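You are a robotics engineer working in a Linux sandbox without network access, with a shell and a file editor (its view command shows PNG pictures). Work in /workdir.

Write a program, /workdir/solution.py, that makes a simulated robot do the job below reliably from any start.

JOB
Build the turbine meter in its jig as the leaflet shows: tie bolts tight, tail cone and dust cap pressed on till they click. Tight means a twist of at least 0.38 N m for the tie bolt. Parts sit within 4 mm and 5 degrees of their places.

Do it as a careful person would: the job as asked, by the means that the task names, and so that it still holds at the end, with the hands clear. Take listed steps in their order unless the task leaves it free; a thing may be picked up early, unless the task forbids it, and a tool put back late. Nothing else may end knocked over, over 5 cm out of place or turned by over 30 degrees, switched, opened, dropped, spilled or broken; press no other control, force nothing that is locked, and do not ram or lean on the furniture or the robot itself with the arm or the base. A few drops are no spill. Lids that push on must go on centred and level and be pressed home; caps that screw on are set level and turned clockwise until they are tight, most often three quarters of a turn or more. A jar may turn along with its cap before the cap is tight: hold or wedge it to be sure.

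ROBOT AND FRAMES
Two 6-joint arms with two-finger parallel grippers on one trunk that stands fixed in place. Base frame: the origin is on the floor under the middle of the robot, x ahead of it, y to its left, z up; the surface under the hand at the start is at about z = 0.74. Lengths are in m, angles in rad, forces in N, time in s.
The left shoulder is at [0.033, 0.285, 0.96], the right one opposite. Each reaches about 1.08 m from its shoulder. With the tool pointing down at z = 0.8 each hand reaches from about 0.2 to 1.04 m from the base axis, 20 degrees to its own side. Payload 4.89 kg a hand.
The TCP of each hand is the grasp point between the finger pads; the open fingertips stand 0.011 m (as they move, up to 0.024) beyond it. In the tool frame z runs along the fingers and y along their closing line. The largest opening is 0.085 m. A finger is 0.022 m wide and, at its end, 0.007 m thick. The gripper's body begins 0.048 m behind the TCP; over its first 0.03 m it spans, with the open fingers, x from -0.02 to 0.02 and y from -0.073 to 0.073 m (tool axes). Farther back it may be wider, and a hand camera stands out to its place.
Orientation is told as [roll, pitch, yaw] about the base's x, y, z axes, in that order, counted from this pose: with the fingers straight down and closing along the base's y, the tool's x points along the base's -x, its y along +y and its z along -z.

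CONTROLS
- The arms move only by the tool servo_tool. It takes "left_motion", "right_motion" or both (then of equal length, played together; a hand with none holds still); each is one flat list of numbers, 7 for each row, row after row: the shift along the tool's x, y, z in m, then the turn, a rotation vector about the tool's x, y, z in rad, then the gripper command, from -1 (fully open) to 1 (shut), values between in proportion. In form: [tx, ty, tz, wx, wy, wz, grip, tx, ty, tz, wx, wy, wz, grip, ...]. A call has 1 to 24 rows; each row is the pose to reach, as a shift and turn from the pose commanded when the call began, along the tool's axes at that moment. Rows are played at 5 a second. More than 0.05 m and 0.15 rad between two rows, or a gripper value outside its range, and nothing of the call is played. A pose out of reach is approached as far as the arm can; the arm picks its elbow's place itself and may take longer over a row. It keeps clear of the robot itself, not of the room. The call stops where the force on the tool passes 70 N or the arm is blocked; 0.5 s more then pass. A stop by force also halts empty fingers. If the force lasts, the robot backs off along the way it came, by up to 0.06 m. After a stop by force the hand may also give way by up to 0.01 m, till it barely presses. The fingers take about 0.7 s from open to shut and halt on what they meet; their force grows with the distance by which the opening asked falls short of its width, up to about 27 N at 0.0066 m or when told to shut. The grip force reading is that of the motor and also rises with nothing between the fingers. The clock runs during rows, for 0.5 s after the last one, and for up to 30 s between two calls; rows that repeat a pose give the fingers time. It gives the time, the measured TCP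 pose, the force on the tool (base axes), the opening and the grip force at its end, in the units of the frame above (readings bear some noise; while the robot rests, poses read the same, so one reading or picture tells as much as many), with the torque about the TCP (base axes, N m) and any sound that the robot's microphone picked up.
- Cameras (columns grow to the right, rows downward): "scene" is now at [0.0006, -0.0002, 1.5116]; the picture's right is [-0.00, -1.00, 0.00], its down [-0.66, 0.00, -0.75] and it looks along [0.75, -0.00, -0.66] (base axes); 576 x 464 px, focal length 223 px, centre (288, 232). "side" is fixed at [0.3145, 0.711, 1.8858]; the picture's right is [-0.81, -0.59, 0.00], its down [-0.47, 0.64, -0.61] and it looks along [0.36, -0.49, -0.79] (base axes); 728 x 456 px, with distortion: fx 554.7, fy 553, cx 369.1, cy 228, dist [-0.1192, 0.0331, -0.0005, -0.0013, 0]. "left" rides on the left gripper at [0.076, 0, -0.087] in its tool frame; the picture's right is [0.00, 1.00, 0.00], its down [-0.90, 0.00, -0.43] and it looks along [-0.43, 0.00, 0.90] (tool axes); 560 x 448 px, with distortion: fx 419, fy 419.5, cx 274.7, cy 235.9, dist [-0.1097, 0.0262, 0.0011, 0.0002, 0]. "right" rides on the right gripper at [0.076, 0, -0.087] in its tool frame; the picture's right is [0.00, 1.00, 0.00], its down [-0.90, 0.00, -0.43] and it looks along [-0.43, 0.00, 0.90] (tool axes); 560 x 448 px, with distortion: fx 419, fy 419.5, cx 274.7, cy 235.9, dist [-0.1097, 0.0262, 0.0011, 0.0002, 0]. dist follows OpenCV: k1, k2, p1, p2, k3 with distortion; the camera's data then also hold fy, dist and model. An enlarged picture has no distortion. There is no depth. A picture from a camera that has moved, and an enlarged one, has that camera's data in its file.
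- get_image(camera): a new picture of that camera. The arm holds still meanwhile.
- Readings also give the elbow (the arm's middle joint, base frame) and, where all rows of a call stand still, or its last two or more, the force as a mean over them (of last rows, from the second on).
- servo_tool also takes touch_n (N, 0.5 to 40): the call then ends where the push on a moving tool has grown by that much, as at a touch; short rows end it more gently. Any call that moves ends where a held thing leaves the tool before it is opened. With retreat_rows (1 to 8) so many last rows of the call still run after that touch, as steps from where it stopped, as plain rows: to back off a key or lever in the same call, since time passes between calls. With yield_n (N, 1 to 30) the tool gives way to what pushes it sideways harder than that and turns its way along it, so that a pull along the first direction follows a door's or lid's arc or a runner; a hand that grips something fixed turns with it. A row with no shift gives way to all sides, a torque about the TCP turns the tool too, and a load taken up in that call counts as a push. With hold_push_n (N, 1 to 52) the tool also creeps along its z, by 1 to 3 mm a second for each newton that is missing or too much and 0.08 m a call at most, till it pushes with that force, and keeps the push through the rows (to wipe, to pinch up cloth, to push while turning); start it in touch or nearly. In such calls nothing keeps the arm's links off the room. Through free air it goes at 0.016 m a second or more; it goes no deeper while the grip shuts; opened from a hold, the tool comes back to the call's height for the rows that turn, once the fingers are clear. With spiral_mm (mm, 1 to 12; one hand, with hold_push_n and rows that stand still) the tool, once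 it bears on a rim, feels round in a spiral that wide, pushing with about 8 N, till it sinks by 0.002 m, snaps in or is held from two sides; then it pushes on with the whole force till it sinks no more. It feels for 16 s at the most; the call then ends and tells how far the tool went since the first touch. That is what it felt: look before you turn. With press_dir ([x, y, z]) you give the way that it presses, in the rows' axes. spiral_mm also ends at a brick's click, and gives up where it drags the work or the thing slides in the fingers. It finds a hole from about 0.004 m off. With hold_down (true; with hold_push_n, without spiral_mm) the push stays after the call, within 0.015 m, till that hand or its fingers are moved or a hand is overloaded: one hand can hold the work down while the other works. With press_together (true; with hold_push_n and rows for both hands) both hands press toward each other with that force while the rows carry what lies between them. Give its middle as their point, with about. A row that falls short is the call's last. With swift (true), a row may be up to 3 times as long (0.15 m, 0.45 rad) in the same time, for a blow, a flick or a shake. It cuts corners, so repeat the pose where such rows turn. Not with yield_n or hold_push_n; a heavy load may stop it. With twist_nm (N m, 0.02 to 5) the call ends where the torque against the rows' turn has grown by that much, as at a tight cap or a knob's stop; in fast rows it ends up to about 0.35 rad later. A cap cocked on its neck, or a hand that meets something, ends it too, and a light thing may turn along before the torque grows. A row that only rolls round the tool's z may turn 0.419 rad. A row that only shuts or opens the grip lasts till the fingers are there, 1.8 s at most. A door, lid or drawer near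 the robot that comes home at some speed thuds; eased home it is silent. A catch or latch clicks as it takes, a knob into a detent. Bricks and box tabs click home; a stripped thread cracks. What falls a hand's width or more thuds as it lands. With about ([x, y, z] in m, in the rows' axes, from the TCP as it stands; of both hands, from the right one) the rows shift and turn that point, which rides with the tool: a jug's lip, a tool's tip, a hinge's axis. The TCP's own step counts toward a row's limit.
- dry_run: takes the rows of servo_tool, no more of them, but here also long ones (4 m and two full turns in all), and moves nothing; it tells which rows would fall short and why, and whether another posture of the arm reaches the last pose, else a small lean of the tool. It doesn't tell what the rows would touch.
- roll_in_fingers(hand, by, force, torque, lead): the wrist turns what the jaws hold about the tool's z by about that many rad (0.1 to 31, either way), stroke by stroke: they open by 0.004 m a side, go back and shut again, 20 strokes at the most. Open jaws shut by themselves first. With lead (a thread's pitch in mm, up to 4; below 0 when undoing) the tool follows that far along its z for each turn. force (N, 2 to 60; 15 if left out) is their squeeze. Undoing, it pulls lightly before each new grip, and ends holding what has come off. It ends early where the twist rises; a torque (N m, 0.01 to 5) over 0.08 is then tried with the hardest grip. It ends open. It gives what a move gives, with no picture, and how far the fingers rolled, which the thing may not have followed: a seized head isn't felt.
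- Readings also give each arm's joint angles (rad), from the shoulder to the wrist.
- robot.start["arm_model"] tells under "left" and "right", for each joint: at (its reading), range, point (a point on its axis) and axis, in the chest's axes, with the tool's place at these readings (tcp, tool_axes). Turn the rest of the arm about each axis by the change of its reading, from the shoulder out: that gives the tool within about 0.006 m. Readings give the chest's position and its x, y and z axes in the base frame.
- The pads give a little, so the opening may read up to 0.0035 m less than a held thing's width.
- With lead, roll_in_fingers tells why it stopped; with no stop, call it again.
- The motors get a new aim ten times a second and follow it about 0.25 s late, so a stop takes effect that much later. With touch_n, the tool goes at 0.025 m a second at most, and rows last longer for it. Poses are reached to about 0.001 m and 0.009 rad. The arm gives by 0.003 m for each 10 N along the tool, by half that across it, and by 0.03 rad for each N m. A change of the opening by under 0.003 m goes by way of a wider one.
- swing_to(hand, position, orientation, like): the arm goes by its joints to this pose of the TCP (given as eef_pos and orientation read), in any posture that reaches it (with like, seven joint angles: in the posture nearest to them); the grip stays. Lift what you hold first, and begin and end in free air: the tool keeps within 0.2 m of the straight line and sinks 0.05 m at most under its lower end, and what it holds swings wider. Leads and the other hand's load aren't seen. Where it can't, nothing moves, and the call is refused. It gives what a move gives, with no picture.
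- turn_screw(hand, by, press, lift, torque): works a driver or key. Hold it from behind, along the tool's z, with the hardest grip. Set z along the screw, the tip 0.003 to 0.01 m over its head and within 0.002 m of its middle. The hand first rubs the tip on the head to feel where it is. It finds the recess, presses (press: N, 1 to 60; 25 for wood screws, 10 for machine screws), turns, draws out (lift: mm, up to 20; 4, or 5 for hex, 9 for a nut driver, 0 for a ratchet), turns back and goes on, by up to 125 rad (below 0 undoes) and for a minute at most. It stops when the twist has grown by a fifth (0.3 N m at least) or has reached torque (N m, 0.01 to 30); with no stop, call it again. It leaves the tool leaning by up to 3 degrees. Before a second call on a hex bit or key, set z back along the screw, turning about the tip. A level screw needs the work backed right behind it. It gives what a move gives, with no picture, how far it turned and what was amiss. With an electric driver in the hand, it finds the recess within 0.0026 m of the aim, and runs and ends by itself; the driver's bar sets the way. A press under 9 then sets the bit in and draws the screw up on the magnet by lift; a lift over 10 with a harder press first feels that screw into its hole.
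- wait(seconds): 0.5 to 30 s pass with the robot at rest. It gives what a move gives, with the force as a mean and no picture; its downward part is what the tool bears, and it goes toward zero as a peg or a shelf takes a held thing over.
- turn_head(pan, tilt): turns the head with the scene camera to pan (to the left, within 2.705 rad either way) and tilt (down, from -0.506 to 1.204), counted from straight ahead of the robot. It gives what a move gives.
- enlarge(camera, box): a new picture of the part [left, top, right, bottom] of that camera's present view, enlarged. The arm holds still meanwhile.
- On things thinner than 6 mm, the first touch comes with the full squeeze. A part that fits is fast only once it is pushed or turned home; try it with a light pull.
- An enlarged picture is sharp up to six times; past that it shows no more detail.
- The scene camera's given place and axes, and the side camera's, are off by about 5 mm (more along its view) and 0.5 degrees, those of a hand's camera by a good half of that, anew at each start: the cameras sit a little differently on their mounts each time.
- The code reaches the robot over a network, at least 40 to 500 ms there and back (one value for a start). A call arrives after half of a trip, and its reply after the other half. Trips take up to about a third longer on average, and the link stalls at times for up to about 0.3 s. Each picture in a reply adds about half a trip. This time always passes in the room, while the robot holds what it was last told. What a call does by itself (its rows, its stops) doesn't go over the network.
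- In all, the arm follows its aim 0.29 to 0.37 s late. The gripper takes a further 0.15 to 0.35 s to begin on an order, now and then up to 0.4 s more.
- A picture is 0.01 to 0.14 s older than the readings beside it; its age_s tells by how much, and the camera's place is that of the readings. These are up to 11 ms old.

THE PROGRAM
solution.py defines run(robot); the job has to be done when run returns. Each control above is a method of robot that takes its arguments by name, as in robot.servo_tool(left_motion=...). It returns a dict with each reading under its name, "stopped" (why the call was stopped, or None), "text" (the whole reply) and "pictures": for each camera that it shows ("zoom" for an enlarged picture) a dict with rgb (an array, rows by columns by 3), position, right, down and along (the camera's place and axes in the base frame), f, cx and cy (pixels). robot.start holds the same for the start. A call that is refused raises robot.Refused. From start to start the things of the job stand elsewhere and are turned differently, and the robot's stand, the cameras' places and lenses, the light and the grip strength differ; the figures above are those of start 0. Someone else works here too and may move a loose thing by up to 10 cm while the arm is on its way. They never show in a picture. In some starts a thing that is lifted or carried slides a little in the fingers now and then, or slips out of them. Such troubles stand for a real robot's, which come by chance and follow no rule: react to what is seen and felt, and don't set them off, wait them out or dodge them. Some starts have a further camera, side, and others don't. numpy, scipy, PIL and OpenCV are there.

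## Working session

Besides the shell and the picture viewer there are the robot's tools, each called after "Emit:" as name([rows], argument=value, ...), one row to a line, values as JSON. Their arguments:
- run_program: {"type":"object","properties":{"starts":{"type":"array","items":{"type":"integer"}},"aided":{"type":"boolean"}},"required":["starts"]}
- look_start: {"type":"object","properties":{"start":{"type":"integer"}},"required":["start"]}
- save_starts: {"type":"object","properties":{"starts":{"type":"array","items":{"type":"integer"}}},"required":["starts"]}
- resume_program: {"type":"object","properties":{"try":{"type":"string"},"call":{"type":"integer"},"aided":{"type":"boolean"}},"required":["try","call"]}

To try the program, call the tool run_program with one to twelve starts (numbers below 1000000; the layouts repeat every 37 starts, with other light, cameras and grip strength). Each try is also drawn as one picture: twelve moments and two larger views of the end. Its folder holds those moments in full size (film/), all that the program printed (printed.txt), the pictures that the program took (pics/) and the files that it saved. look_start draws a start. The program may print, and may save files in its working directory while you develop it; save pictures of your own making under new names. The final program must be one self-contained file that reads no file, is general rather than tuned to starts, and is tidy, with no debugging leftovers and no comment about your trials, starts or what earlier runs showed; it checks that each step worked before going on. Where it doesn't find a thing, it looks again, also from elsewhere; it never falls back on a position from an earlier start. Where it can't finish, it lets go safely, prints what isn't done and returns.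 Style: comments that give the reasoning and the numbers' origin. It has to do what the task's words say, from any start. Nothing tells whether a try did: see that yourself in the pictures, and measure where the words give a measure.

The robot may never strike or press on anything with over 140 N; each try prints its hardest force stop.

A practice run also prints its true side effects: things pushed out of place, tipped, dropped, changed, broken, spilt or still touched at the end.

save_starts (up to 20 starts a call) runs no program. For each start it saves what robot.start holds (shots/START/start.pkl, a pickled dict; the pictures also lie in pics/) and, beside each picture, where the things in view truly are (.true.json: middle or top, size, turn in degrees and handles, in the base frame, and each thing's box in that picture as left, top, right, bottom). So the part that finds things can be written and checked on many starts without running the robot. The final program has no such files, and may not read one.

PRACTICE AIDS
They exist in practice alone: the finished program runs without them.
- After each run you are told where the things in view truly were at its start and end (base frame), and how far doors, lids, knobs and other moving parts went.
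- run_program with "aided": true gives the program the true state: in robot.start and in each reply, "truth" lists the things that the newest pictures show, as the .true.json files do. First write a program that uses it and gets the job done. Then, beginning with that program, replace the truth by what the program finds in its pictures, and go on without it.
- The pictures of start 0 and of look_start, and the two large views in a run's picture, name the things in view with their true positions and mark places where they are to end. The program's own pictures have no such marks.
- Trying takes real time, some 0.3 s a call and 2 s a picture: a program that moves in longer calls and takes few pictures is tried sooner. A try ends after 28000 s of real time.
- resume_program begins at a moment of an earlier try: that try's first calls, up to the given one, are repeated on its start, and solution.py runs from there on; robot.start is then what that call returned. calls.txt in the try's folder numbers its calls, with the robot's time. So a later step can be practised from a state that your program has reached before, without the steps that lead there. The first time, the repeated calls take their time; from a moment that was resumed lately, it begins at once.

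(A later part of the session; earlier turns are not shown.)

```bash
cd /workdir; cat src/i_job.py; cat dev/build.sh dev/log.py dev/common.py dev/t6.py; cat dev/dv.py dev/ev.py dev/reg.py
```

```text
# --------------------------------------------------------------------------
# The job
# --------------------------------------------------------------------------

# The leaflet's order, with the height of each part's foot over the board and how
# far it may drop onto its seat (mm).
STEPS = [("gasket", 14, 6), ("inlet spool", 18, 0), ("flow straightener", 28, 14),
         ("gasket", 48, 6), ("shaft carrier", 52, 0),
         ("bearing", 78, 0), ("rotor", 86, 0), ("bearing", 100, 0), ("tail cone", 108, 0),
         ("gasket", 66, 6), ("clear housing", 70, 0), ("pick-up collar", 80, 0),
         ("gasket", 120, 6), ("outlet flange", 124, 0)]
CAP_STEP = "dust cap", 149, 0
BOLT_START = 13 * MM  # a bolt's foot, resting on the thread in the base
TUBES = BASE, SPOOL, CARRIER, HOUSING, FLANGE


class Job(Tightening):
    def part(self, name):
        """A loose part of this name; if there are several, one whose place is known."""
        return min((part for part in self.loose if part.name == name),
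                   key=lambda part: part.frame is None)

    def fitted(self, *shapes):
        return [thing for thing in self.stack if thing.shape in shapes]

    def fit(self, part, frame, drop):
        self.deliver(part, turns(frame, part.shape.period), self.stack, drop)
        self.loose.remove(part)
        self.stack.append(part)

    def stack_up(self, name, height, drop):
        """Fits a part on the meter's axis."""
        part = self.part(name)
        place = (inverse(self.board) @ self.fitted(*TUBES)[-1].frame)[:2, 3]
        # The spigots leave about 1 mm of play, of which 0.4 mm keep the stack from wandering.
        if part.shape in TUBES:
            place -= unit(place) * min(np.linalg.norm(place), 0.4 * MM)
        yaw = np.pi if part.shape is COLLAR else 0  # the leaflet shows its probe at the front
        self.fit(part, self.board @ pose((*place, height * MM), about_z(yaw)), drop * MM)

    def set_bolt(self, angle):
        """Sets a bolt through the flange's lug into the base's."""
        hole = carry(self.board, about_z(angle) @ [BOLT_CIRCLE, 0, BOLT_START])
        lugs = carry(self.fitted(FLANGE)[0].frame,
                     [about_z(each) @ [BOLT_CIRCLE, 0, 12 * MM] for each in LUG_ANGLES])
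        lug = min(lugs, key=lambda each: np.linalg.norm(each - hole))
        self.fit(self.part("tie bolt"), pose(hole, swing(UP, unit(lug - hole))), 3 * MM)

    def tighten_bolts(self):
        self.tighten(self.part("hex key"), self.fitted(BOLT), self.fitted(FLANGE)[0])

    def put_key_back(self):
        self.deliver(self.part("hex key"), [self.board @ KEY_PLACE], self.rails, 2 * MM, ROUGH)

    def steps(self):
        """The whole job, as pairs of what is to be done and a function that does it."""
        def stacking(step):
            return f"fit the {step[0]}", functools.partial(self.stack_up, *step)

        return [("find the jig", self.find_jig), ("find the parts", self.survey),
                *map(stacking, STEPS),
                *[("set a tie bolt", functools.partial(self.set_bolt, each)) for each in LUG_ANGLES],
                ("tighten the tie bolts", self.tighten_bolts), stacking(CAP_STEP),
                ("put the hex key back", self.put_key_back)]

    def withdraw(self):
        """Sets down whatever a hand still holds, and takes both hands clear."""
        lost = [part for part in self.loose if part.frame is None]
        if lost:
            self.empty_hands(max(lost, key=lambda part: part.shape.height))
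        for arm in self.arms:
            self.park(arm)


def run(robot):
    job = Job(robot)
    todo = job.steps()
    try:
        while todo:
            todo[0][1]()
            todo.pop(0)
    except (Stuck, Trouble, robot.Refused) as reason:
        print(f"Stopped: {reason}. Not done: {'; '.join(what for what, _ in todo)}.")
    try:
        job.withdraw()
    except (Trouble, robot.Refused) as reason:
        print(f"The hands are not clear: {reason}.")
    if not todo:
        print("The turbine meter is built.")
#!/bin/bash
# build.sh [tail.py]: the clean program goes to dev/sol.py; solution.py gets it plus a development tail
cd /workdir; cat src/*.py > dev/sol.py; cat dev/sol.py $@ > solution.py


# ---- development aids
import pickle, time
np.set_printoptions(suppress=True, precision=2, linewidth=200)
LOG = {"views": [], "events": [], "moves": [], "lines": []}
STATE = {}
SHAPE_NAMES = {id(v): k for k, v in list(globals().items()) if isinstance(v, Shape)}
_look, _take = Arm.look, Arm.take
def _logged_look(self, *a, **k):
    v = _look(self, *a, **k)
    LOG["views"].append(dict(side=self.side, jpg=cv2.imencode(".png", v.rgb[..., ::-1])[1], f=v.f, centre=v.centre, tool=v.tool,
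                             opening=v.opening, mount=self.mount, clock=self.reply["clock"]))
    v.number = len(LOG["views"]) - 1
    return v
def _logged_take(self, reply, *a, **k):
    _take(self, reply, *a, **k)
    STATE["clock"] = reply["clock"]
    LOG["moves"].append(dict(side=self.side, goal=a[0] if a else None, tool=self.tool, joints=self.read("joint angles"), force=self.force,
                             moment=self.read("moment"), opening=self.opening, text=reply["text"], clock=reply["clock"], stopped=reply["stopped"]))
Arm.look, Arm.take = _logged_look, _logged_take
def _fmt(x):
    if isinstance(x, np.ndarray) and x.shape == (4, 4):
        up = x if x[2, 2] > 0 else x @ pose(axes=TOOL_DOWN)
        return "(%.1f %.1f %.1f l%.1f y%.0f)" % (*x[:3, 3] * 1000, lean_of(up) / DEG, yaw_of(up) / DEG)
    if isinstance(x, np.ndarray) and x.ndim == 0:
        x = float(x)
    if isinstance(x, (np.ndarray, tuple, list)):
        return "[" + " ".join(_fmt(y) for y in x) + "]"
    if isinstance(x, (float, np.floating)):
        return "%.2f" % x
    return str(x).replace("\n", " | ")
def note(*a, view=None, shape=None, fit=None):
    line = "%5.0f " % STATE.get("clock", 0) + " ".join(_fmt(x) for x in a)
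    if view is not None:
        line += " #%d" % view.number
        LOG["events"].append(dict(camera=view.camera, hands=view.hands, what=a[0], name=a[1], view=view.number, shape=SHAPE_NAMES.get(id(shape)), fit=fit, line=line,
                                  screens=[(SHAPE_NAMES[id(t.shape)], t.frame) for t in view.screens]))
    LOG["lines"].append(line)
def save_log(job=None):
    if job is not None and job.board is not None:
        LOG["board"] = job.board
        LOG["mounts"] = {a.side: a.mount for a in job.arms}
    pickle.dump(LOG, open("log.pkl", "wb"))
    open("notes.txt", "w").write("\n".join(LOG["lines"]) + "\n")

class Counting:
    """Counts the calls, so that snapshots can be matched with calls.txt."""
    def __init__(self, robot, count=0): self._robot, self.count = robot, count
    def __getattr__(self, name):
        thing = getattr(self._robot, name)
        if name in ("start", "Refused"): return thing
        def call(**k):
            self.count += 1
            return thing(**k)
        return call
def brief(reply):
    return " | ".join(l.split("; the commanded")[0] for l in reply["text"].split("\n") if l.strip() and not any(w in l for w in ("joints allow", "eef_pos", "orientation:", "elbow", "joint angles", "chest", "head pan", "clock", "grip_width", "grasp_force", "wrist_force", "_moment", "mean force")))

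STARTS = {0.5278: 0, 0.5741: 1, 0.5431: 2, 0.5586: 3, 0.5105: 4, 0.6767: 5, 0.5511: 6, 0.6919: 7, 0.6179: 8, 0.6212: 9, 0.664: 10, 0.6204: 11}
def which(robot):
    x = robot.start["left_eef_pos"][0]
    return STARTS[min(STARTS, key=lambda k: abs(k - x))]
class Timeout(Exception): pass
class Limited(Counting):
    limit = 1e9
    def __getattr__(self, name):
        if STATE.get("clock", 0) > self.limit and name not in ("start", "Refused"): raise Timeout("time")
        return Counting.__getattr__(self, name)
def print(*a):
    pass
import builtins, traceback
def guarded(job, action):
    try:
        action()
        builtins.print("done", int(STATE.get("clock", 0)))
    except Exception as e:
        note("END", traceback.format_exc()[-900:])
        builtins.print(type(e).__name__, str(e)[:80], int(STATE.get("clock", 0)))
    finally:
        save_log(job)

DROPS = {}
_pick = Hands.pick
def _dropping_pick(self, part, goal, stances=None):
    grasp = _pick(self, part, goal, stances)
    if DROPS.get(part.name):
        arm = grasp.arm
        shift, tilt = DROPS[part.name].pop(0)
        goal = shifted(arm.aim, self.board[:3, :3] @ (np.array(shift) * MM))
        goal = nudged(goal, np.r_[0, 0, 0, goal[:3, 1] * tilt * DEG], goal[:3, 3])
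        arm.move(goal); arm.grip(part.width + 5 * MM); arm.grip(0)
        note("FORCED DROP", part.name)
    return grasp
Hands.pick = _dropping_pick

def bare_bolt(job, angle, strokes=2):
    """Set a bolt in the bare base and start it by the fingers."""
    bolt = job.part("tie bolt")
    frame = job.board @ pose(about_z(angle) @ [BOLT_CIRCLE, 0, BOLT_START])
    goal = job.goal(bolt, turns(frame), job.stack, 3 * MM)
    stances = [(0, bolt.grasp(y * DEG, 24 * DEG)) for y in range(0, 360, 15)]
    grasp = job.bring(job.pick(bolt, goal, stances), bolt, goal)
    job.aim(grasp, goal)
    note("sunk", job.sink(grasp, bolt, goal, False))
    arm, hold, _, seat = grasp
    ok = lambda a: arm.strain(spun(seat, a) @ hold, UP * 0.01) < 1.2
    first = last = now = 0.0
    while first < 1.5 and ok(first + 0.1): first += 0.1
    while last > -1.5 and ok(last - 0.1): last -= 0.1
    for k in range(strokes):
        base = shifted(seat, UP * ((arm.tool @ inverse(hold))[2, 3] - seat[2, 3]))
        arm.aim = spun(base, now) @ hold
        arm.press([spun(base, a) @ hold for a in np.linspace(now, last, 2 + int((now - last) / 0.12))[1:]], 3)
        note("finger", (inverse(job.board) @ arm.tool @ inverse(hold)), arm.force)
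        if k == strokes - 1: break
        arm.aim = arm.tool
        arm.grip(0.021)
        base = shifted(seat, UP * ((arm.tool @ inverse(hold))[2, 3] - seat[2, 3]))
        arm.play([spun(base, a) @ hold for a in np.linspace(last, first, 2 + int((first - last) / 0.12))[1:]])
        arm.steer(spun(base, first) @ hold)
        arm.grip(0)
        now = first
    seat = shifted(seat, UP * ((arm.tool @ inverse(hold))[2, 3] - seat[2, 3]))
    arm.aim = arm.tool
    arm.grip(0.021)
    arm.move(shifted(arm.aim, UP * RETREAT))
    job.check(arm, bolt, seat, 4 * MM)
    if bolt.frame is None: bolt.frame = seat
    job.loose.remove(bolt); job.stack.append(bolt)
    return bolt

def run(robot):
    s = which(robot)
    robot = Limited(robot); robot.limit = 640
    job = Job(robot)
    def action():
        job.find_jig(); job.survey()
        if s in (0, 1, 10, 3, 4):
            bolt = bare_bolt(job, LUG_ANGLES[{0: 0, 1: 0, 10: 1, 3: 2, 4: 2}[s]], 3)
            job.tighten(job.part("hex key"), [bolt], job.stack[1])
            job.put_key_back()
        elif s == 2:
            job.stack_up("outlet flange", 14, 0); job.stack_up("dust cap", 39, 0)
            DROPS["hex key"] = [((-100, 100, 0), 0)]
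            key = job.part("hex key")
            job.stand_key(job.arms[1], key, shifted(key.grasp(np.pi, SLANT), UP * 4 * MM))
            job.put_key_back()
        elif s == 9:
            DROPS["tie bolt"] = [((-90, 60, 0), 0)]
            bolt = job.part("tie bolt"); sl = job.sleeves[0]
            goal = job.goal(bolt, turns(sl.frame), [sl], 3 * MM)
            job.pick(bolt, goal)
            job.deliver(bolt, goal.seats, [sl], 3 * MM)
            job.stack_up("outlet flange", 14, 0); job.stack_up("dust cap", 39, 0)
        else:
            if s in (5, 6):
                for name in ("gasket", "inlet spool", "flow straightener", "shaft carrier", "bearing", "rotor", "tail cone"):
                    DROPS[name] = [((0, 20, 60), 25 if s == 5 else 0)]
            if s == 8:
                for name in ("clear housing", "pick-up collar", "outlet flange"):
                    DROPS[name] = [((0, 0, 80), 25)]
                job.stack_up("clear housing", 14, 0); job.stack_up("pick-up collar", 24, 0); job.stack_up("outlet flange", 64, 0); job.stack_up("dust cap", 89, 0)
                return
            for what, step in job.steps()[2:]:
                step()
    guarded(job, action)
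import sys,pickle,time,glob,json,os; sys.path.insert(0,'/workdir/dev')
import sol; from sol import *
from mont import mont
np.set_printoptions(suppress=True,precision=2,linewidth=170)
def overlay(v,items,k=1,whole=True):
    im=cv2.resize(v.rgb[...,::-1],None,fx=k,fy=k,interpolation=cv2.INTER_CUBIC).copy()
    for shape,T in items:
        P,uv,n=v.outline(shape,T,whole)
        if not len(P): continue
        d,ok=v.nearest_edges(uv,n,max(1.5,0.25e-3*v.scale(P.mean(0))))
        for u,o in zip((uv+0.5)*k-0.5,ok): cv2.circle(im,(int(round(u[0]*16)),int(round(u[1]*16))),14,(0,255,0) if o else (255,0,255),-1,cv2.LINE_AA,4)
    return im
def show(T): return '%s lean %.1f yaw %.1f'%(T[:3,3]*1000,lean_of(T)/DEG,yaw_of(T)/DEG)

def load(folder):
    L=pickle.load(open(folder+'/log.pkl','rb'))
    vs=[]
    for d in L['views']:
        m=L.get('mounts',{}).get(d['side'],d['mount'])
        pic=dict(rgb=cv2.imdecode(d['jpg'],1)[...,::-1].copy(),f=d['f'],cx=d['centre'][0]+.5,cy=d['centre'][1]+.5)
        v=View(pic,d['tool']@m,d['tool'],d['opening']); v.side=d['side']; v.number=len(vs); vs.append(v)
    return L,vs
def truth(start): 
    out={}
    for f in glob.glob('/workdir/shots/%d/pics/*.true.json'%(start%37)):
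        for t in json.load(open(f))['things']: out[(t['name'],tuple(t['centre']))]=t
    return list(out.values())
from dv import *
def events(folder,numbers,out='/workdir/pics/m.png',cols=3,scale=0.8):
    L,vs=load(folder); ims=[]
    for n in numbers:
        v=vs[n]; e=[e for e in L['events'] if e['view']==n]
        if e:
            e=e[-1]; v.camera=e.get('camera',v.camera); v.hands=e.get('hands',v.hands); v.screens=[Thing(getattr(sol,s),f) for s,f in e['screens']]
            im=overlay(v,[(getattr(sol,e['shape']),e['fit'])]) if e['shape'] else v.rgb[...,::-1].copy(); cv2.putText(im,e['line'][:60],(2,14),0,.5,(0,255,255))
        else: im=v.rgb[...,::-1].copy()
        ims.append(im)
    mont(ims,min(cols,len(ims)),out,scale)
if __name__=='__main__': events('/workdir/runs/'+sys.argv[1],[int(x) for x in sys.argv[2:]])
"""Regression: rerun recognise on logged examine events."""
from dv import *
import re
def cases(folder):
    L,vs=load(folder); ev=L['events']
    parts={p.name:p for p in scattered_parts()+laid_out_parts(np.eye(4))}
    for e in ev:
        if e['what']=='examine':
            g=re.findall(r'\(([-\d.]+) ([-\d.]+) ([-\d.]+) l([-\d.]+) y([-\d.]+)\)',e['line'])[1]; g=[float(x) for x in g]
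            guess=e.get('guess')
            if guess is None:
                guess=pose(np.array(g[:3])/1000,about_z(g[4]*DEG))
                if g[3]>45: guess=pose(guess[:3,3]+[-0.04,0.01,-0.035])
            known=[]
            for s,f in e['screens']:
                sh=getattr(sol,s); P=[p for p in parts.values() if p.shape is sh]
                if P and apart(f,L['board'])>0.05:
                    t=Part(P[0].name,sh,P[0].tint,1,(0,1),1); t.frame=f
                else: t=Thing(sh,f)
                known.append(t)
            yield e,parts[e['name']],[vs[e['view']],vs[e['view']+1]],guess,known,L['board']
POS={(0,34),(0,38),(2,22),(2,32),(5,20),(5,36),(5,52),(6,30),(6,39),(6,49),(6,58),(7,62),(9,28),(9,40),(9,53),(11,46)}
NEG={(5,18),(5,30),(5,48),(6,18),(6,20),(6,37),(7,46),(7,50),(7,66),(7,68),(9,18),(5,66)}
if __name__=='__main__':
    want=POS if sys.argv[1]=='pos' else NEG if sys.argv[1]=='neg' else eval(sys.argv[1])
    ims=[]
    for s in sorted({s for s,_ in want}):
        for e,part,views,guess,known,B in cases('/workdir/runs/016_start%d'%s):
            if (s,e['view']) in want:
                t0=time.time(); m,f=recognise(part,views,guess,0.02+part.shape.extent/3,known,B)
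                print(s,e['view'],part.name,'%.2f'%m,show(f),'was',e['line'].split(part.name)[1][:5],'%.0fs'%(time.time()-t0),flush=True)
                ims.append(overlay(views[0],[(part.shape,f)]))
    mont(ims,min(6,len(ims)),'/workdir/pics/%s.png'%(sys.argv[2] if len(sys.argv)>2 else 'm'),0.55)
```

```bash
cd /workdir; ls runs | tail -15; cut -c1-190 runs/016_start0/notes.txt | head -120
```

```text
015_start5
015_start7
015_start9
016_start0
016_start1
016_start10
016_start11
016_start2
016_start3
016_start4
016_start5
016_start6
016_start7
016_start8
016_start9
    9 jig 0.51
   50 calibrated [0.84 0.76 0.81 0.81 0.81 0.82 0.68 0.78] (784.9 -45.0 748.2 l0.0 y-0)
   66 survey outlet flange 0.52 (951.9 283.1 748.2 l0.0 y-0)
   66 survey inlet spool 0.65 (700.1 297.0 748.2 l0.0 y-0)
   66 survey dust cap 0.70 (938.2 -77.4 748.2 l0.0 y-0)
   66 survey rotor 0.56 (946.2 -182.5 748.2 l0.0 y-0)
   66 survey clear housing 0.58 (725.1 -228.7 748.2 l0.0 y-0)
   66 survey shaft carrier 0.48 (743.5 387.7 740.2 l0.0 y-0)
   66 survey pick-up collar 0.58 (689.7 -410.3 748.2 l0.0 y108)
   66 survey flow straightener 0.47 (908.2 136.0 748.2 l0.0 y-0)
   66 survey bearing 0.54 (651.5 229.9 745.5 l41.8 y-0)
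   66 survey bearing 0.49 (798.1 -136.1 748.2 l0.0 y-0)
   66 survey tail cone 0.43 (753.7 -453.0 740.2 l0.0 y-0)
   66 plan tie bolt right 27.00 [0.10 -0.01] (829.1 -280.1 903.4 l24.0 y-0) (822.8 -46.4 916.4 l24.0 y15)
  105 locate tie bolt 0.92 (835.0 -279.7 748.2 l0.0 y-0) 0.00 #17
  111 down [0.03 1.07 0.20] None
  112 grip 11.70 [0.00 -0.30 2.60] 26.70
  122 side mark 0.73 [-0.62 -0.26 0.00] #19
  122 hold2 tie bolt #19
  122 hold tie bolt 0.97 [-0.11 -0.61 -0.87] [0.08 0.17 -0.86] #18
  128 aim [-0.10 -0.22 -0.16]
  130 push 6 [-0.07 -0.06 1.25] [-0.90 -0.40 4.30] 
  131 push 3 [0.28 -0.13 1.27] [0.00 -0.20 1.00] stopped in row 3 (right hand): the force on the tool changed by as much as was asked
  131 sunk True
  135 finger (44.2 0.2 14.1 l0.4 y-71) [2.70 -0.60 3.90]
  153 finger (43.7 0.7 13.0 l0.2 y-71) [1.90 0.80 4.30]
  172 finger (43.8 0.4 12.4 l0.1 y-71) [2.40 0.40 3.50]
  175 check tie bolt 0.95 [0.87 0.80 0.05] 0.07 0.00 #20
  175 plan hex key right 20.80 [0.08 -1.28] (893.1 -378.2 779.6 l30.0 y-90) (815.9 -280.0 825.6 l60.0 y-0)
  181 locate hex key 0.92 (893.7 -301.2 761.4 l89.6 y180) 0.00 #21
  187 down [0.11 -0.03 -0.07] None
  188 grip 7.80 [-0.70 0.50 -0.10] 26.70
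  199 side mark 0.94 [-0.79 0.04 -0.00] #23
  199 hold2 hex key #23
  199 hold hex key 0.47 [-0.78 0.56 1.47] [1.50 -3.10 1.20] #22
  203 side mark 0.96 [-0.87 0.01 -0.00] #25
  203 hold2 hex key #25
  203 hold hex key 0.61 [-0.10 0.03 -0.79] [1.89 1.31 1.36] #24
  211 aim [0.19 -0.23 -0.81]
  212 push 6 [-0.29 0.26 54.78] [0.60 0.40 0.50] stopped in row 6 (right hand): the force on the tool changed by as much as was asked
  216 side mark 0.94 [-0.87 -0.01 -0.00] #27
  216 hold2 hex key #27
  216 hold hex key 0.62 [-0.12 0.17 -0.53] [1.88 0.27 1.34] #26
  222 aim [0.27 0.15 -0.44]
  224 push 6 [-0.50 0.34 55.22] [-1.00 0.30 -0.70] stopped in row 5 (right hand): the force on the tool changed by as much as was asked
  227 side mark 0.95 [-0.88 0.06 -0.00] #29
  227 hold2 hex key #29
  227 hold hex key 0.72 [-0.24 -0.03 0.73] [2.90 -0.42 1.88] #28
  233 side mark 0.92 [-0.86 0.02 -0.00] #31
  233 hold2 hex key #31
  233 hold hex key 0.76 [0.44 -0.12 0.02] [1.21 0.06 0.69] #30
  239 aim [-0.19 0.04 0.34]
  241 push 6 [0.11 0.14 55.02] [0.10 1.30 0.60] stopped in row 7 (right hand): the force on the tool changed by as much as was asked
  244 side mark 0.95 [-0.87 0.02 -0.00] #33
  244 hold2 hex key #33
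  244 hold hex key 0.76 [0.28 0.09 -0.26] [1.25 0.00 0.91] #32
  252 aim [-0.30 -0.16 0.14]
  254 push 6 [-0.55 0.01 53.90] [-0.10 0.70 -0.90] stopped in row 7 (right hand): the force on the tool changed by as much as was asked
  256 TROUBLE the hex key doesn't go home
  285 examine hex key 0.57 (995.6 29.2 745.3 l82.0 y74) (900.1 24.0 748.2 l0.0 y0) #34
  285 examine2 hex key #35
  285 TROUBLE no grasp suits the hex key
  285 plan hex key left 20.80 [0.07 0.00] (919.9 48.4 776.2 l22.0 y-15) (829.3 -261.0 829.8 l60.0 y105)
  310 locate hex key 0.52 (998.7 29.0 745.2 l82.0 y74) 0.00 #36
  310 plan hex key left 20.80 [0.06 0.00] (923.1 48.2 776.1 l22.0 y-15) (829.3 -261.1 829.8 l60.0 y105)
  312 locate hex key 0.52 (999.2 28.4 745.2 l81.9 y75) 0.00 #37
  319 down [0.29 -0.73 -0.15] None
  320 grip 6.80 [-0.20 -1.10 1.50] 26.40
  322 TROUBLE the hex key slipped out of the fingers
  340 examine hex key 0.91 (918.5 51.5 757.0 l81.3 y75) (999.2 28.4 745.2 l81.9 y75) #38
  340 examine2 hex key #39
  340 TROUBLE no grasp suits the hex key
  340 END Traceback (most recent call last): |   File "solution.py", line 2164, in guarded |     action() |     ~~~~~~^^ |   File "solution.py", line 2230, in action |     job.tighten(job.pa
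```

```bash
cd /workdir; cut -c1-170 runs/016_start3/notes.txt | sed -n '15,140p'
```

```text
   83 locate tie bolt 0.95 (463.3 -717.8 747.5 l0.0 y-45) 0.00 #13
   90 down [0.08 0.07 -0.93] None
   92 grip 13.40 [0.10 0.00 0.00] 23.90
  103 side mark 0.65 [1.31 2.63 0.00] #15
  103 hold2 tie bolt #15
  103 hold tie bolt 0.90 [-0.49 0.21 -0.23] [-0.03 -0.20 0.34] #14
  114 aim [-0.80 0.35 -0.19]
  116 push 6 [-0.60 0.55 0.71] [-1.20 1.00 0.10] stopped in row 4 (right hand): the force on the tool changed by as much as was asked
  116 sunk True
  120 finger (-21.5 -37.5 13.4 l0.2 y-71) [1.00 0.80 3.60]
  140 finger (-21.6 -38.3 11.4 l0.2 y-71) [-1.50 -1.40 3.40]
  159 finger (-22.1 -37.7 10.3 l0.2 y-71) [-2.40 -2.30 4.10]
  163 check tie bolt 0.92 [-0.84 -0.04 0.36] 0.16 0.00 #16
  163 plan hex key right 20.80 [0.08 -1.02] (435.6 -828.5 779.0 l30.0 y-135) (454.0 -701.5 824.9 l60.0 y-60)
  171 locate hex key 0.91 (490.1 -773.7 760.5 l90.0 y135) 0.00 #17
  178 down [0.92 -0.05 0.03] None
  180 grip 7.80 [0.90 0.30 -0.50] 23.80
  190 side mark 0.69 [2.77 2.86 0.00] #19
  190 hold2 hex key #19
  190 hold hex key 0.87 [1.27 -0.51 -0.75] [-0.98 -0.79 -0.73] #18
  199 aim [0.24 0.39 0.18]
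  201 push 6 [0.34 0.67 54.67] [0.00 -1.10 0.60] stopped in row 6 (right hand): the force on the tool changed by as much as was asked
  204 side mark 0.70 [2.69 2.93 0.00] #21
  204 hold2 hex key #21
  204 hold hex key 0.87 [-0.33 -0.03 0.41] [-0.62 0.32 -0.36] #20
  215 aim [0.15 -0.02 0.42]
  226 push 6 [-0.30 0.40 0.54] [0.00 0.00 1.10] stopped in row 18 (right hand): the force on the tool changed by as much as was asked
  231 check hex key 0.93 [0.07 -0.23 1.15] 0.95 0.26 #22
  231 plan hex key right 20.80 [0.07 -1.99] (469.8 -713.8 837.1 l30.0 y-149) (469.9 -713.7 836.0 l30.0 y-150)
  237 locate hex key 0.86 (463.9 -717.6 748.7 l0.3 y30) 0.00 #23
  246 down [-0.11 -0.41 -0.43] None
  248 grip 5.70 [0.70 0.30 1.10] 23.40
  251 stroke right -84.50 246.00
  264 side mark 0.70 [0.71 2.72 0.00] #25
  264 hold2 hex key #25
  264 hold hex key 0.90 [-0.58 -0.19 1.11] [0.04 0.20 -0.11] #24
  276 head2 bolt #26
  276 head bolt 0.98 [0.18 0.61 1.86] (-22.4 -37.4 142.2 l0.0 y45) #27
  289 tip key 1.00 0.07 [0.64 -0.04 -0.07] #27
  296 set [0.08 0.18 -0.43]
  305 run IN 245.82 [-0.42 0.21 -5.66] [0.60 -1.00 3.30] 0.00
  323 set [-0.08 0.55 -4.63]
  333 run IN 245.93 [-0.56 -0.09 -5.44] [-1.50 -1.10 3.60] 0.00
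  350 set [-0.12 0.64 -4.20]
  360 run IN 246.25 [-0.47 -0.09 -5.32] [-1.00 -1.30 3.60] 0.00
  376 set [0.66 0.11 0.34]
  386 run IN 245.67 [-0.60 -0.15 -5.11] [-0.90 -2.00 4.40] 0.00
  402 set [0.13 -0.40 0.25]
  411 run IN 246.19 [-1.03 -0.10 -5.26] [-0.60 -0.20 3.90] 0.00
  428 set [-0.80 0.17 0.43]
  437 run out 246.19 [-0.85 0.98 0.11] [0.90 0.10 3.80] 0.00
  453 set [-0.13 -0.00 0.15]
  463 run out 246.13 [0.38 0.00 0.05] [0.20 0.70 2.10] 0.00
  479 set [-0.10 0.56 4.01]
  488 run out 245.93 [-0.10 1.90 3.47] [1.30 1.10 4.70] 0.00
  502 side mark 0.68 [0.60 2.69 0.00] #29
  502 hold2 hex key #29
  502 hold hex key 0.81 [0.27 -0.17 -2.98] [-0.05 0.05 -0.32] #28
  512 head2 bolt #30
  512 head bolt 0.98 [-0.03 0.08 -2.54] (-22.4 -37.3 136.8 l0.0 y45) #31
  523 tip key 1.00 6.99 [1.89 -0.19 -6.98] #31
  529 set [-0.25 -0.78 1.14]
  539 run out 246.25 [-2.28 -0.36 0.96] [0.70 0.50 4.50] 0.00
  555 set [-0.62 -0.18 0.60]
  560 pull -140.04 0.14 5.70 [-1.90 -0.60 2.60] [-0.65 -0.76 -1.44]
  561 pull -143.04 0.30 6.20 [-2.90 -0.10 3.60] [-0.50 -0.21 -1.45]
  563 pull -146.04 0.43 6.70 [-0.30 -1.50 3.60] [-0.97 0.74 -1.33]
  565 pull -149.04 0.49 6.70 [-2.00 1.40 3.70] [-0.76 0.57 -1.34]
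  566 ease -145.04 0.22 6.40
  568 ease -141.04 0.04 5.90
  568 run out 56.54 [0.76 -0.44 -2.15] [-0.70 1.60 4.10] 0.49
  574 set [0.18 0.36 1.30]
  579 pull -148.29 0.30 6.30 [0.20 1.20 3.00] [-0.07 0.03 -0.12]
  581 pull -151.29 0.46 7.10 [0.10 0.90 2.00] [-0.66 0.83 -0.11]
  582 ease -147.29 0.11 5.80
  584 ease -143.29 0.00 5.80
  584 run out 58.79 [-0.27 0.08 -1.20] [0.30 -0.20 0.10] 0.46
  591 side mark 0.68 [0.91 2.76 0.00] #33
  591 hold2 hex key #33
  591 hold hex key 0.91 [-0.11 -0.06 1.53] [-0.06 -1.44 -0.29] #32
  602 head2 bolt #34
  602 head bolt 0.96 [0.37 0.22 1.51] (-22.3 -36.9 136.1 l0.0 y45) #35
  612 tip key 0.98 0.34 [0.32 -0.15 -0.34] #35
  619 set [-0.13 0.19 -0.81]
  624 pull -150.30 0.41 6.70 [-2.30 -0.60 3.30] [-0.67 0.70 -1.59]
  626 pull -153.30 0.48 7.70 [-1.40 0.40 2.50] [-1.53 1.50 -1.71]
  627 ease -149.30 0.22 6.90
  629 ease -145.30 0.03 6.00
  629 run out 60.80 [-0.06 0.11 -1.78] [-0.40 -0.60 3.30] 0.48
  636 set [0.21 -0.32 0.64]
  641 pull -151.17 0.38 6.50 [-0.50 1.00 2.40] [-0.31 0.49 -1.10]
  641 END    grasp = grasp._replace(hold=self.screw_down(arm, grasp.hold, key, todo[0], mark)) |                                 ~~~~~~~~~~~~~~~^^^^^^^^^^^^^^^^^^^^^^^^^^
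```

```bash
cd /workdir; for s in 1 4 10; do echo == $s; grep -E "stroke|hold hex|head |tip key|run |set |TROUBLE" runs/016_start$s/notes.txt | cut -c1-130 | sed -n '1,60p'; done
```

```text
== 1
  207 hold hex key 0.62 [0.18 0.11 0.17] [-0.84 -0.04 0.11] #22
  251 stroke right -92.00 126.00
  265 hold hex key 0.22 [-4.55 -0.15 1.31] [0.30 -1.40 0.29] #27
  273 head bolt 0.73 [0.23 0.02 -1.54] (43.6 0.2 141.4 l0.0 y0) #30
  287 tip key 0.46 -15.54 [-4.10 -2.52 15.56] #30
  294 set [-0.55 -1.10 -6.09]
  299 run IN 126.17 [0.58 -0.44 -15.85] [0.30 -0.20 4.00] 0.00
  312 set [0.49 0.06 -5.63]
  316 run IN 126.06 [0.90 0.46 -14.54] [-0.40 0.10 4.60] 0.00
  329 set [-1.37 0.41 -6.19]
  334 run IN 126.17 [-0.75 0.66 -13.23] [-0.60 0.00 3.50] 0.00
  343 set [0.61 0.26 -4.98]
  348 run IN 126.17 [1.86 0.26 -10.34] [-0.20 -0.20 3.20] 0.00
  361 set [0.34 0.82 -6.10]
  365 run IN 125.86 [0.52 1.68 -8.83] [-0.40 1.20 4.60] 0.00
  378 set [0.34 0.58 -5.49]
  382 run IN 126.52 [0.94 -0.57 -7.81] [-0.30 0.00 2.20] 0.00
  395 set [0.79 0.71 -5.32]
  399 run IN 126.23 [0.72 0.55 -6.39] [-0.30 -0.10 2.50] 0.00
  412 set [0.47 -1.00 -5.06]
  416 run IN 125.69 [0.44 -0.95 -5.10] [0.00 -0.20 2.90] 0.00
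  429 set [-0.05 0.64 -4.63]
  434 run IN 126.34 [0.37 0.72 -4.96] [0.10 0.20 5.00] 0.00
  444 set [-0.24 0.34 -2.96]
  449 run IN 125.77 [-0.17 0.25 -3.16] [0.10 0.80 2.90] 0.00
  461 set [-0.28 0.14 -1.46]
  466 run out 126.43 [-0.06 0.17 -1.46] [0.10 0.50 3.50] 0.00
  477 set [0.42 0.44 0.04]
  482 run out 125.54 [1.74 0.30 -0.36] [0.10 0.10 3.10] 0.00
  493 set [0.12 0.79 0.37]
  498 run out 126.20 [-0.03 0.66 0.20] [1.00 1.40 4.30] 0.00
  506 hold hex key 0.43 [-2.93 -0.18 0.05] [0.11 -1.19 -0.39] #31
  516 head bolt 0.92 [-0.47 -0.71 9.76] (43.2 -0.5 140.2 l0.0 y0) #34
  525 tip key 1.00 -6.39 [-0.01 -0.39 6.39] #34
  532 set [-0.29 0.53 -5.49]
  537 run IN 126.10 [-0.12 0.25 -7.09] [-0.50 -0.80 3.10] 0.00
  549 set [0.86 0.16 -5.72]
  554 run IN 126.19 [0.72 -0.15 -6.07] [-2.40 0.40 3.80] 0.00
  566 set [0.44 0.49 -4.37]
  570 run IN 126.19 [0.21 0.04 -9.36] [-0.10 -0.50 3.90] 0.00
  582 set [-0.12 0.17 -3.14]
  587 run IN 125.82 [0.63 -0.02 -3.90] [0.50 -0.40 4.40] 0.00
  600 set [-0.82 0.78 -3.64]
  604 run IN 125.99 [-0.39 1.15 -3.95] [-0.70 -0.10 3.30] 0.00
  613 set [0.59 0.05 -3.90]
  618 run IN 125.99 [0.63 -0.28 -4.60] [-0.40 0.00 3.70] 0.00
  628 set [-0.97 0.59 -4.13]
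  633 run IN 126.12 [-1.04 0.61 -4.46] [0.20 0.90 3.70] 0.00
== 4
  190 hold hex key 0.81 [0.22 -0.01 -0.19] [0.21 -0.35 0.44] #22
  230 stroke right -422.00 186.00
  242 hold hex key 0.74 [0.18 0.36 0.96] [-0.18 0.31 0.14] #26
  248 head bolt 0.92 [0.35 -1.68 -1.62] (-22.1 -37.9 142.1 l0.0 y0) #29
  259 tip key 0.98 0.23 [0.18 0.02 -0.23] #29
  264 set [0.05 0.27 -0.72]
  272 run IN 185.98 [0.22 0.02 -5.45] [-0.40 -1.60 5.70] 0.00
  284 set [-0.33 0.59 -0.30]
  292 run IN 185.78 [0.46 -0.33 -5.07] [0.00 0.00 4.60] 0.00
  304 set [-0.14 0.53 -0.63]
  312 run IN 186.23 [0.51 -0.83 -5.11] [-0.50 -1.40 3.40] 0.00
  325 set [-0.18 0.00 0.28]
  332 run out 185.90 [-0.09 0.29 -0.19] [1.00 -0.20 5.00] 0.00
  344 set [0.06 0.03 0.36]
  352 run out 186.10 [0.15 -0.04 0.24] [-0.40 0.90 2.50] 0.00
  364 set [0.43 -0.24 -0.08]
  371 run out 186.30 [0.12 0.11 -0.26] [0.30 1.10 4.70] 0.00
  382 hold hex key 0.75 [2.36 0.02 -0.01] [-0.24 1.00 -0.24] #30
  391 head bolt 0.95 [-0.21 -0.00 -0.83] (-22.3 -37.9 139.5 l0.0 y0) #33
  399 tip key 0.96 0.03 [0.51 0.04 -0.03] #33
  404 set [0.20 0.13 -0.52]
  411 run IN 185.68 [0.32 0.05 -5.34] [-0.80 -0.30 4.00] 0.00
  426 set [0.02 0.40 -4.73]
  433 run IN 185.70 [0.26 -0.20 -5.26] [1.40 -1.10 3.30] 0.00
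  445 set [0.41 -0.46 0.44]
  452 run IN 186.02 [0.27 -0.71 -4.81] [-0.20 -1.30 2.60] 0.00
  465 set [-0.09 -0.32 0.34]
  472 run IN 185.85 [0.64 -0.70 -4.88] [0.50 -1.20 3.00] 0.00
  485 set [0.52 0.49 0.32]
  492 run IN 186.02 [0.51 -1.00 -4.87] [0.20 -2.40 4.00] 0.00
  504 set [-0.57 -0.35 0.26]
  512 run out 186.22 [-0.22 0.15 0.06] [0.10 -0.10 5.10] 0.00
  525 set [-0.24 0.32 0.11]
  532 run out 185.82 [-0.54 -0.51 -0.09] [-1.10 -0.40 3.50] 0.00
  544 set [0.20 0.28 0.19]
  551 run out 186.31 [0.01 0.20 0.29] [-2.10 0.00 4.00] 0.00
  562 hold hex key 0.72 [1.23 0.08 -2.59] [0.25 0.83 0.47] #34
  568 head bolt 0.95 [-0.13 0.21 -1.72] (-22.5 -37.7 136.4 l0.0 y0) #37
  578 tip key 1.00 3.25 [0.73 0.10 -3.25] #37
  583 set [0.28 -0.01 -0.19]
  593 run IN 41.82 [-0.10 0.58 -3.98] [0.10 -0.80 -0.20] 0.58
  602 hold hex key 0.82 [-1.13 -0.01 0.15] [-0.28 -0.23 -0.56] #38
  615 hold hex key 0.76 [0.96 0.15 0.63] [0.13 0.57 0.44] #40
== 10
  195 hold hex key 0.83 [-0.19 -0.14 0.62] [-0.25 -0.50 0.14] #22
  234 stroke right -62.00 186.00
  246 hold hex key 0.80 [-1.31 0.11 -1.92] [0.05 -0.52 0.57] #26
  254 head bolt 0.93 [0.61 -1.48 -0.52] (-21.2 38.1 141.7 l0.0 y0) #29
  264 tip key 1.00 5.90 [-1.00 0.06 -5.90] #29
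  269 set [-0.11 -0.19 0.94]
  276 run out 185.97 [-0.65 0.44 0.23] [0.50 -0.10 4.00] 0.00
  291 set [1.45 -1.36 -5.15]
  298 run IN 186.03 [-0.11 -0.14 -5.58] [-0.10 -0.20 3.70] 0.00
  312 set [-0.14 0.82 -4.36]
  319 run IN 185.86 [-0.29 0.17 -4.70] [0.30 -0.40 4.20] 0.00
  332 set [-0.55 -0.72 -4.55]
  340 run IN 186.03 [-0.25 -0.67 -4.70] [0.60 -0.30 4.90] 0.00
  354 set [-0.44 -0.25 -4.90]
  361 run IN 186.06 [0.03 -0.12 -4.94] [-0.50 0.30 4.90] 0.00
  375 set [0.86 0.77 -4.48]
  382 run IN 186.03 [1.18 1.09 -4.88] [-0.30 0.30 5.40] 0.00
  394 set [0.12 -0.53 -4.54]
  401 run IN 185.74 [0.46 -1.03 -5.00] [-0.50 -0.10 3.10] 0.00
  413 set [0.87 -1.15 -4.59]
  420 run IN 186.14 [0.56 -0.88 -9.50] [-2.60 0.60 2.70] 0.00
  434 set [-0.47 0.96 -5.18]
  441 run IN 185.89 [0.12 -1.01 -8.98] [0.70 -1.50 2.90] 0.00
  455 set [1.56 0.00 -2.48]
  462 run IN 186.11 [0.86 -1.13 -7.61] [-0.50 -1.90 2.60] 0.00
  475 set [1.33 0.35 -1.52]
  482 run IN 185.69 [0.85 -0.94 -6.46] [-0.50 -2.50 4.10] 0.00
  496 set [-0.29 -0.20 -0.52]
  503 run out 186.14 [-0.76 -0.31 -0.65] [0.50 -0.70 2.80] 0.00
  516 set [-0.32 0.25 0.28]
  523 run out 185.89 [-0.28 1.11 -0.30] [-1.20 -0.40 4.60] 0.00
  535 set [-0.27 -0.20 0.22]
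  542 run out 185.83 [-0.75 0.20 0.21] [0.30 0.80 2.60] 0.00
  553 hold hex key 0.80 [1.78 -0.01 -4.19] [0.11 0.63 0.29] #30
  562 head bolt 0.99 [-0.11 0.07 1.52] (-21.3 38.1 135.9 l0.0 y0) #33
  571 tip key 0.98 1.22 [-0.91 0.06 -1.22] #33
  577 set [-0.68 -0.40 -0.11]
  584 run out 186.16 [-0.68 -0.38 -0.38] [0.30 0.10 5.50] 0.00
  597 set [-0.71 -0.51 0.40]
  604 run out 185.96 [-1.17 -1.56 0.18] [-1.00 -0.20 5.40] 0.00
  617 set [-0.32 0.29 0.12]
  630 run IN 159.55 [-0.40 -0.40 -3.68] [1.70 -0.10 3.00] 0.50
  636 hold hex key 0.71 [-0.10 -0.03 -0.77] [-0.22 0.04 -0.62] #34
```

```bash
cd /workdir; dev/build.sh dev/log.py dev/common.py dev/t6.py; cd dev; export OMP_NUM_THREADS=1 OPENBLAS_NUM_THREADS=1; python3 ev.py 016_start3 24 25 26 27 29 30
```

```text
(no output)
```

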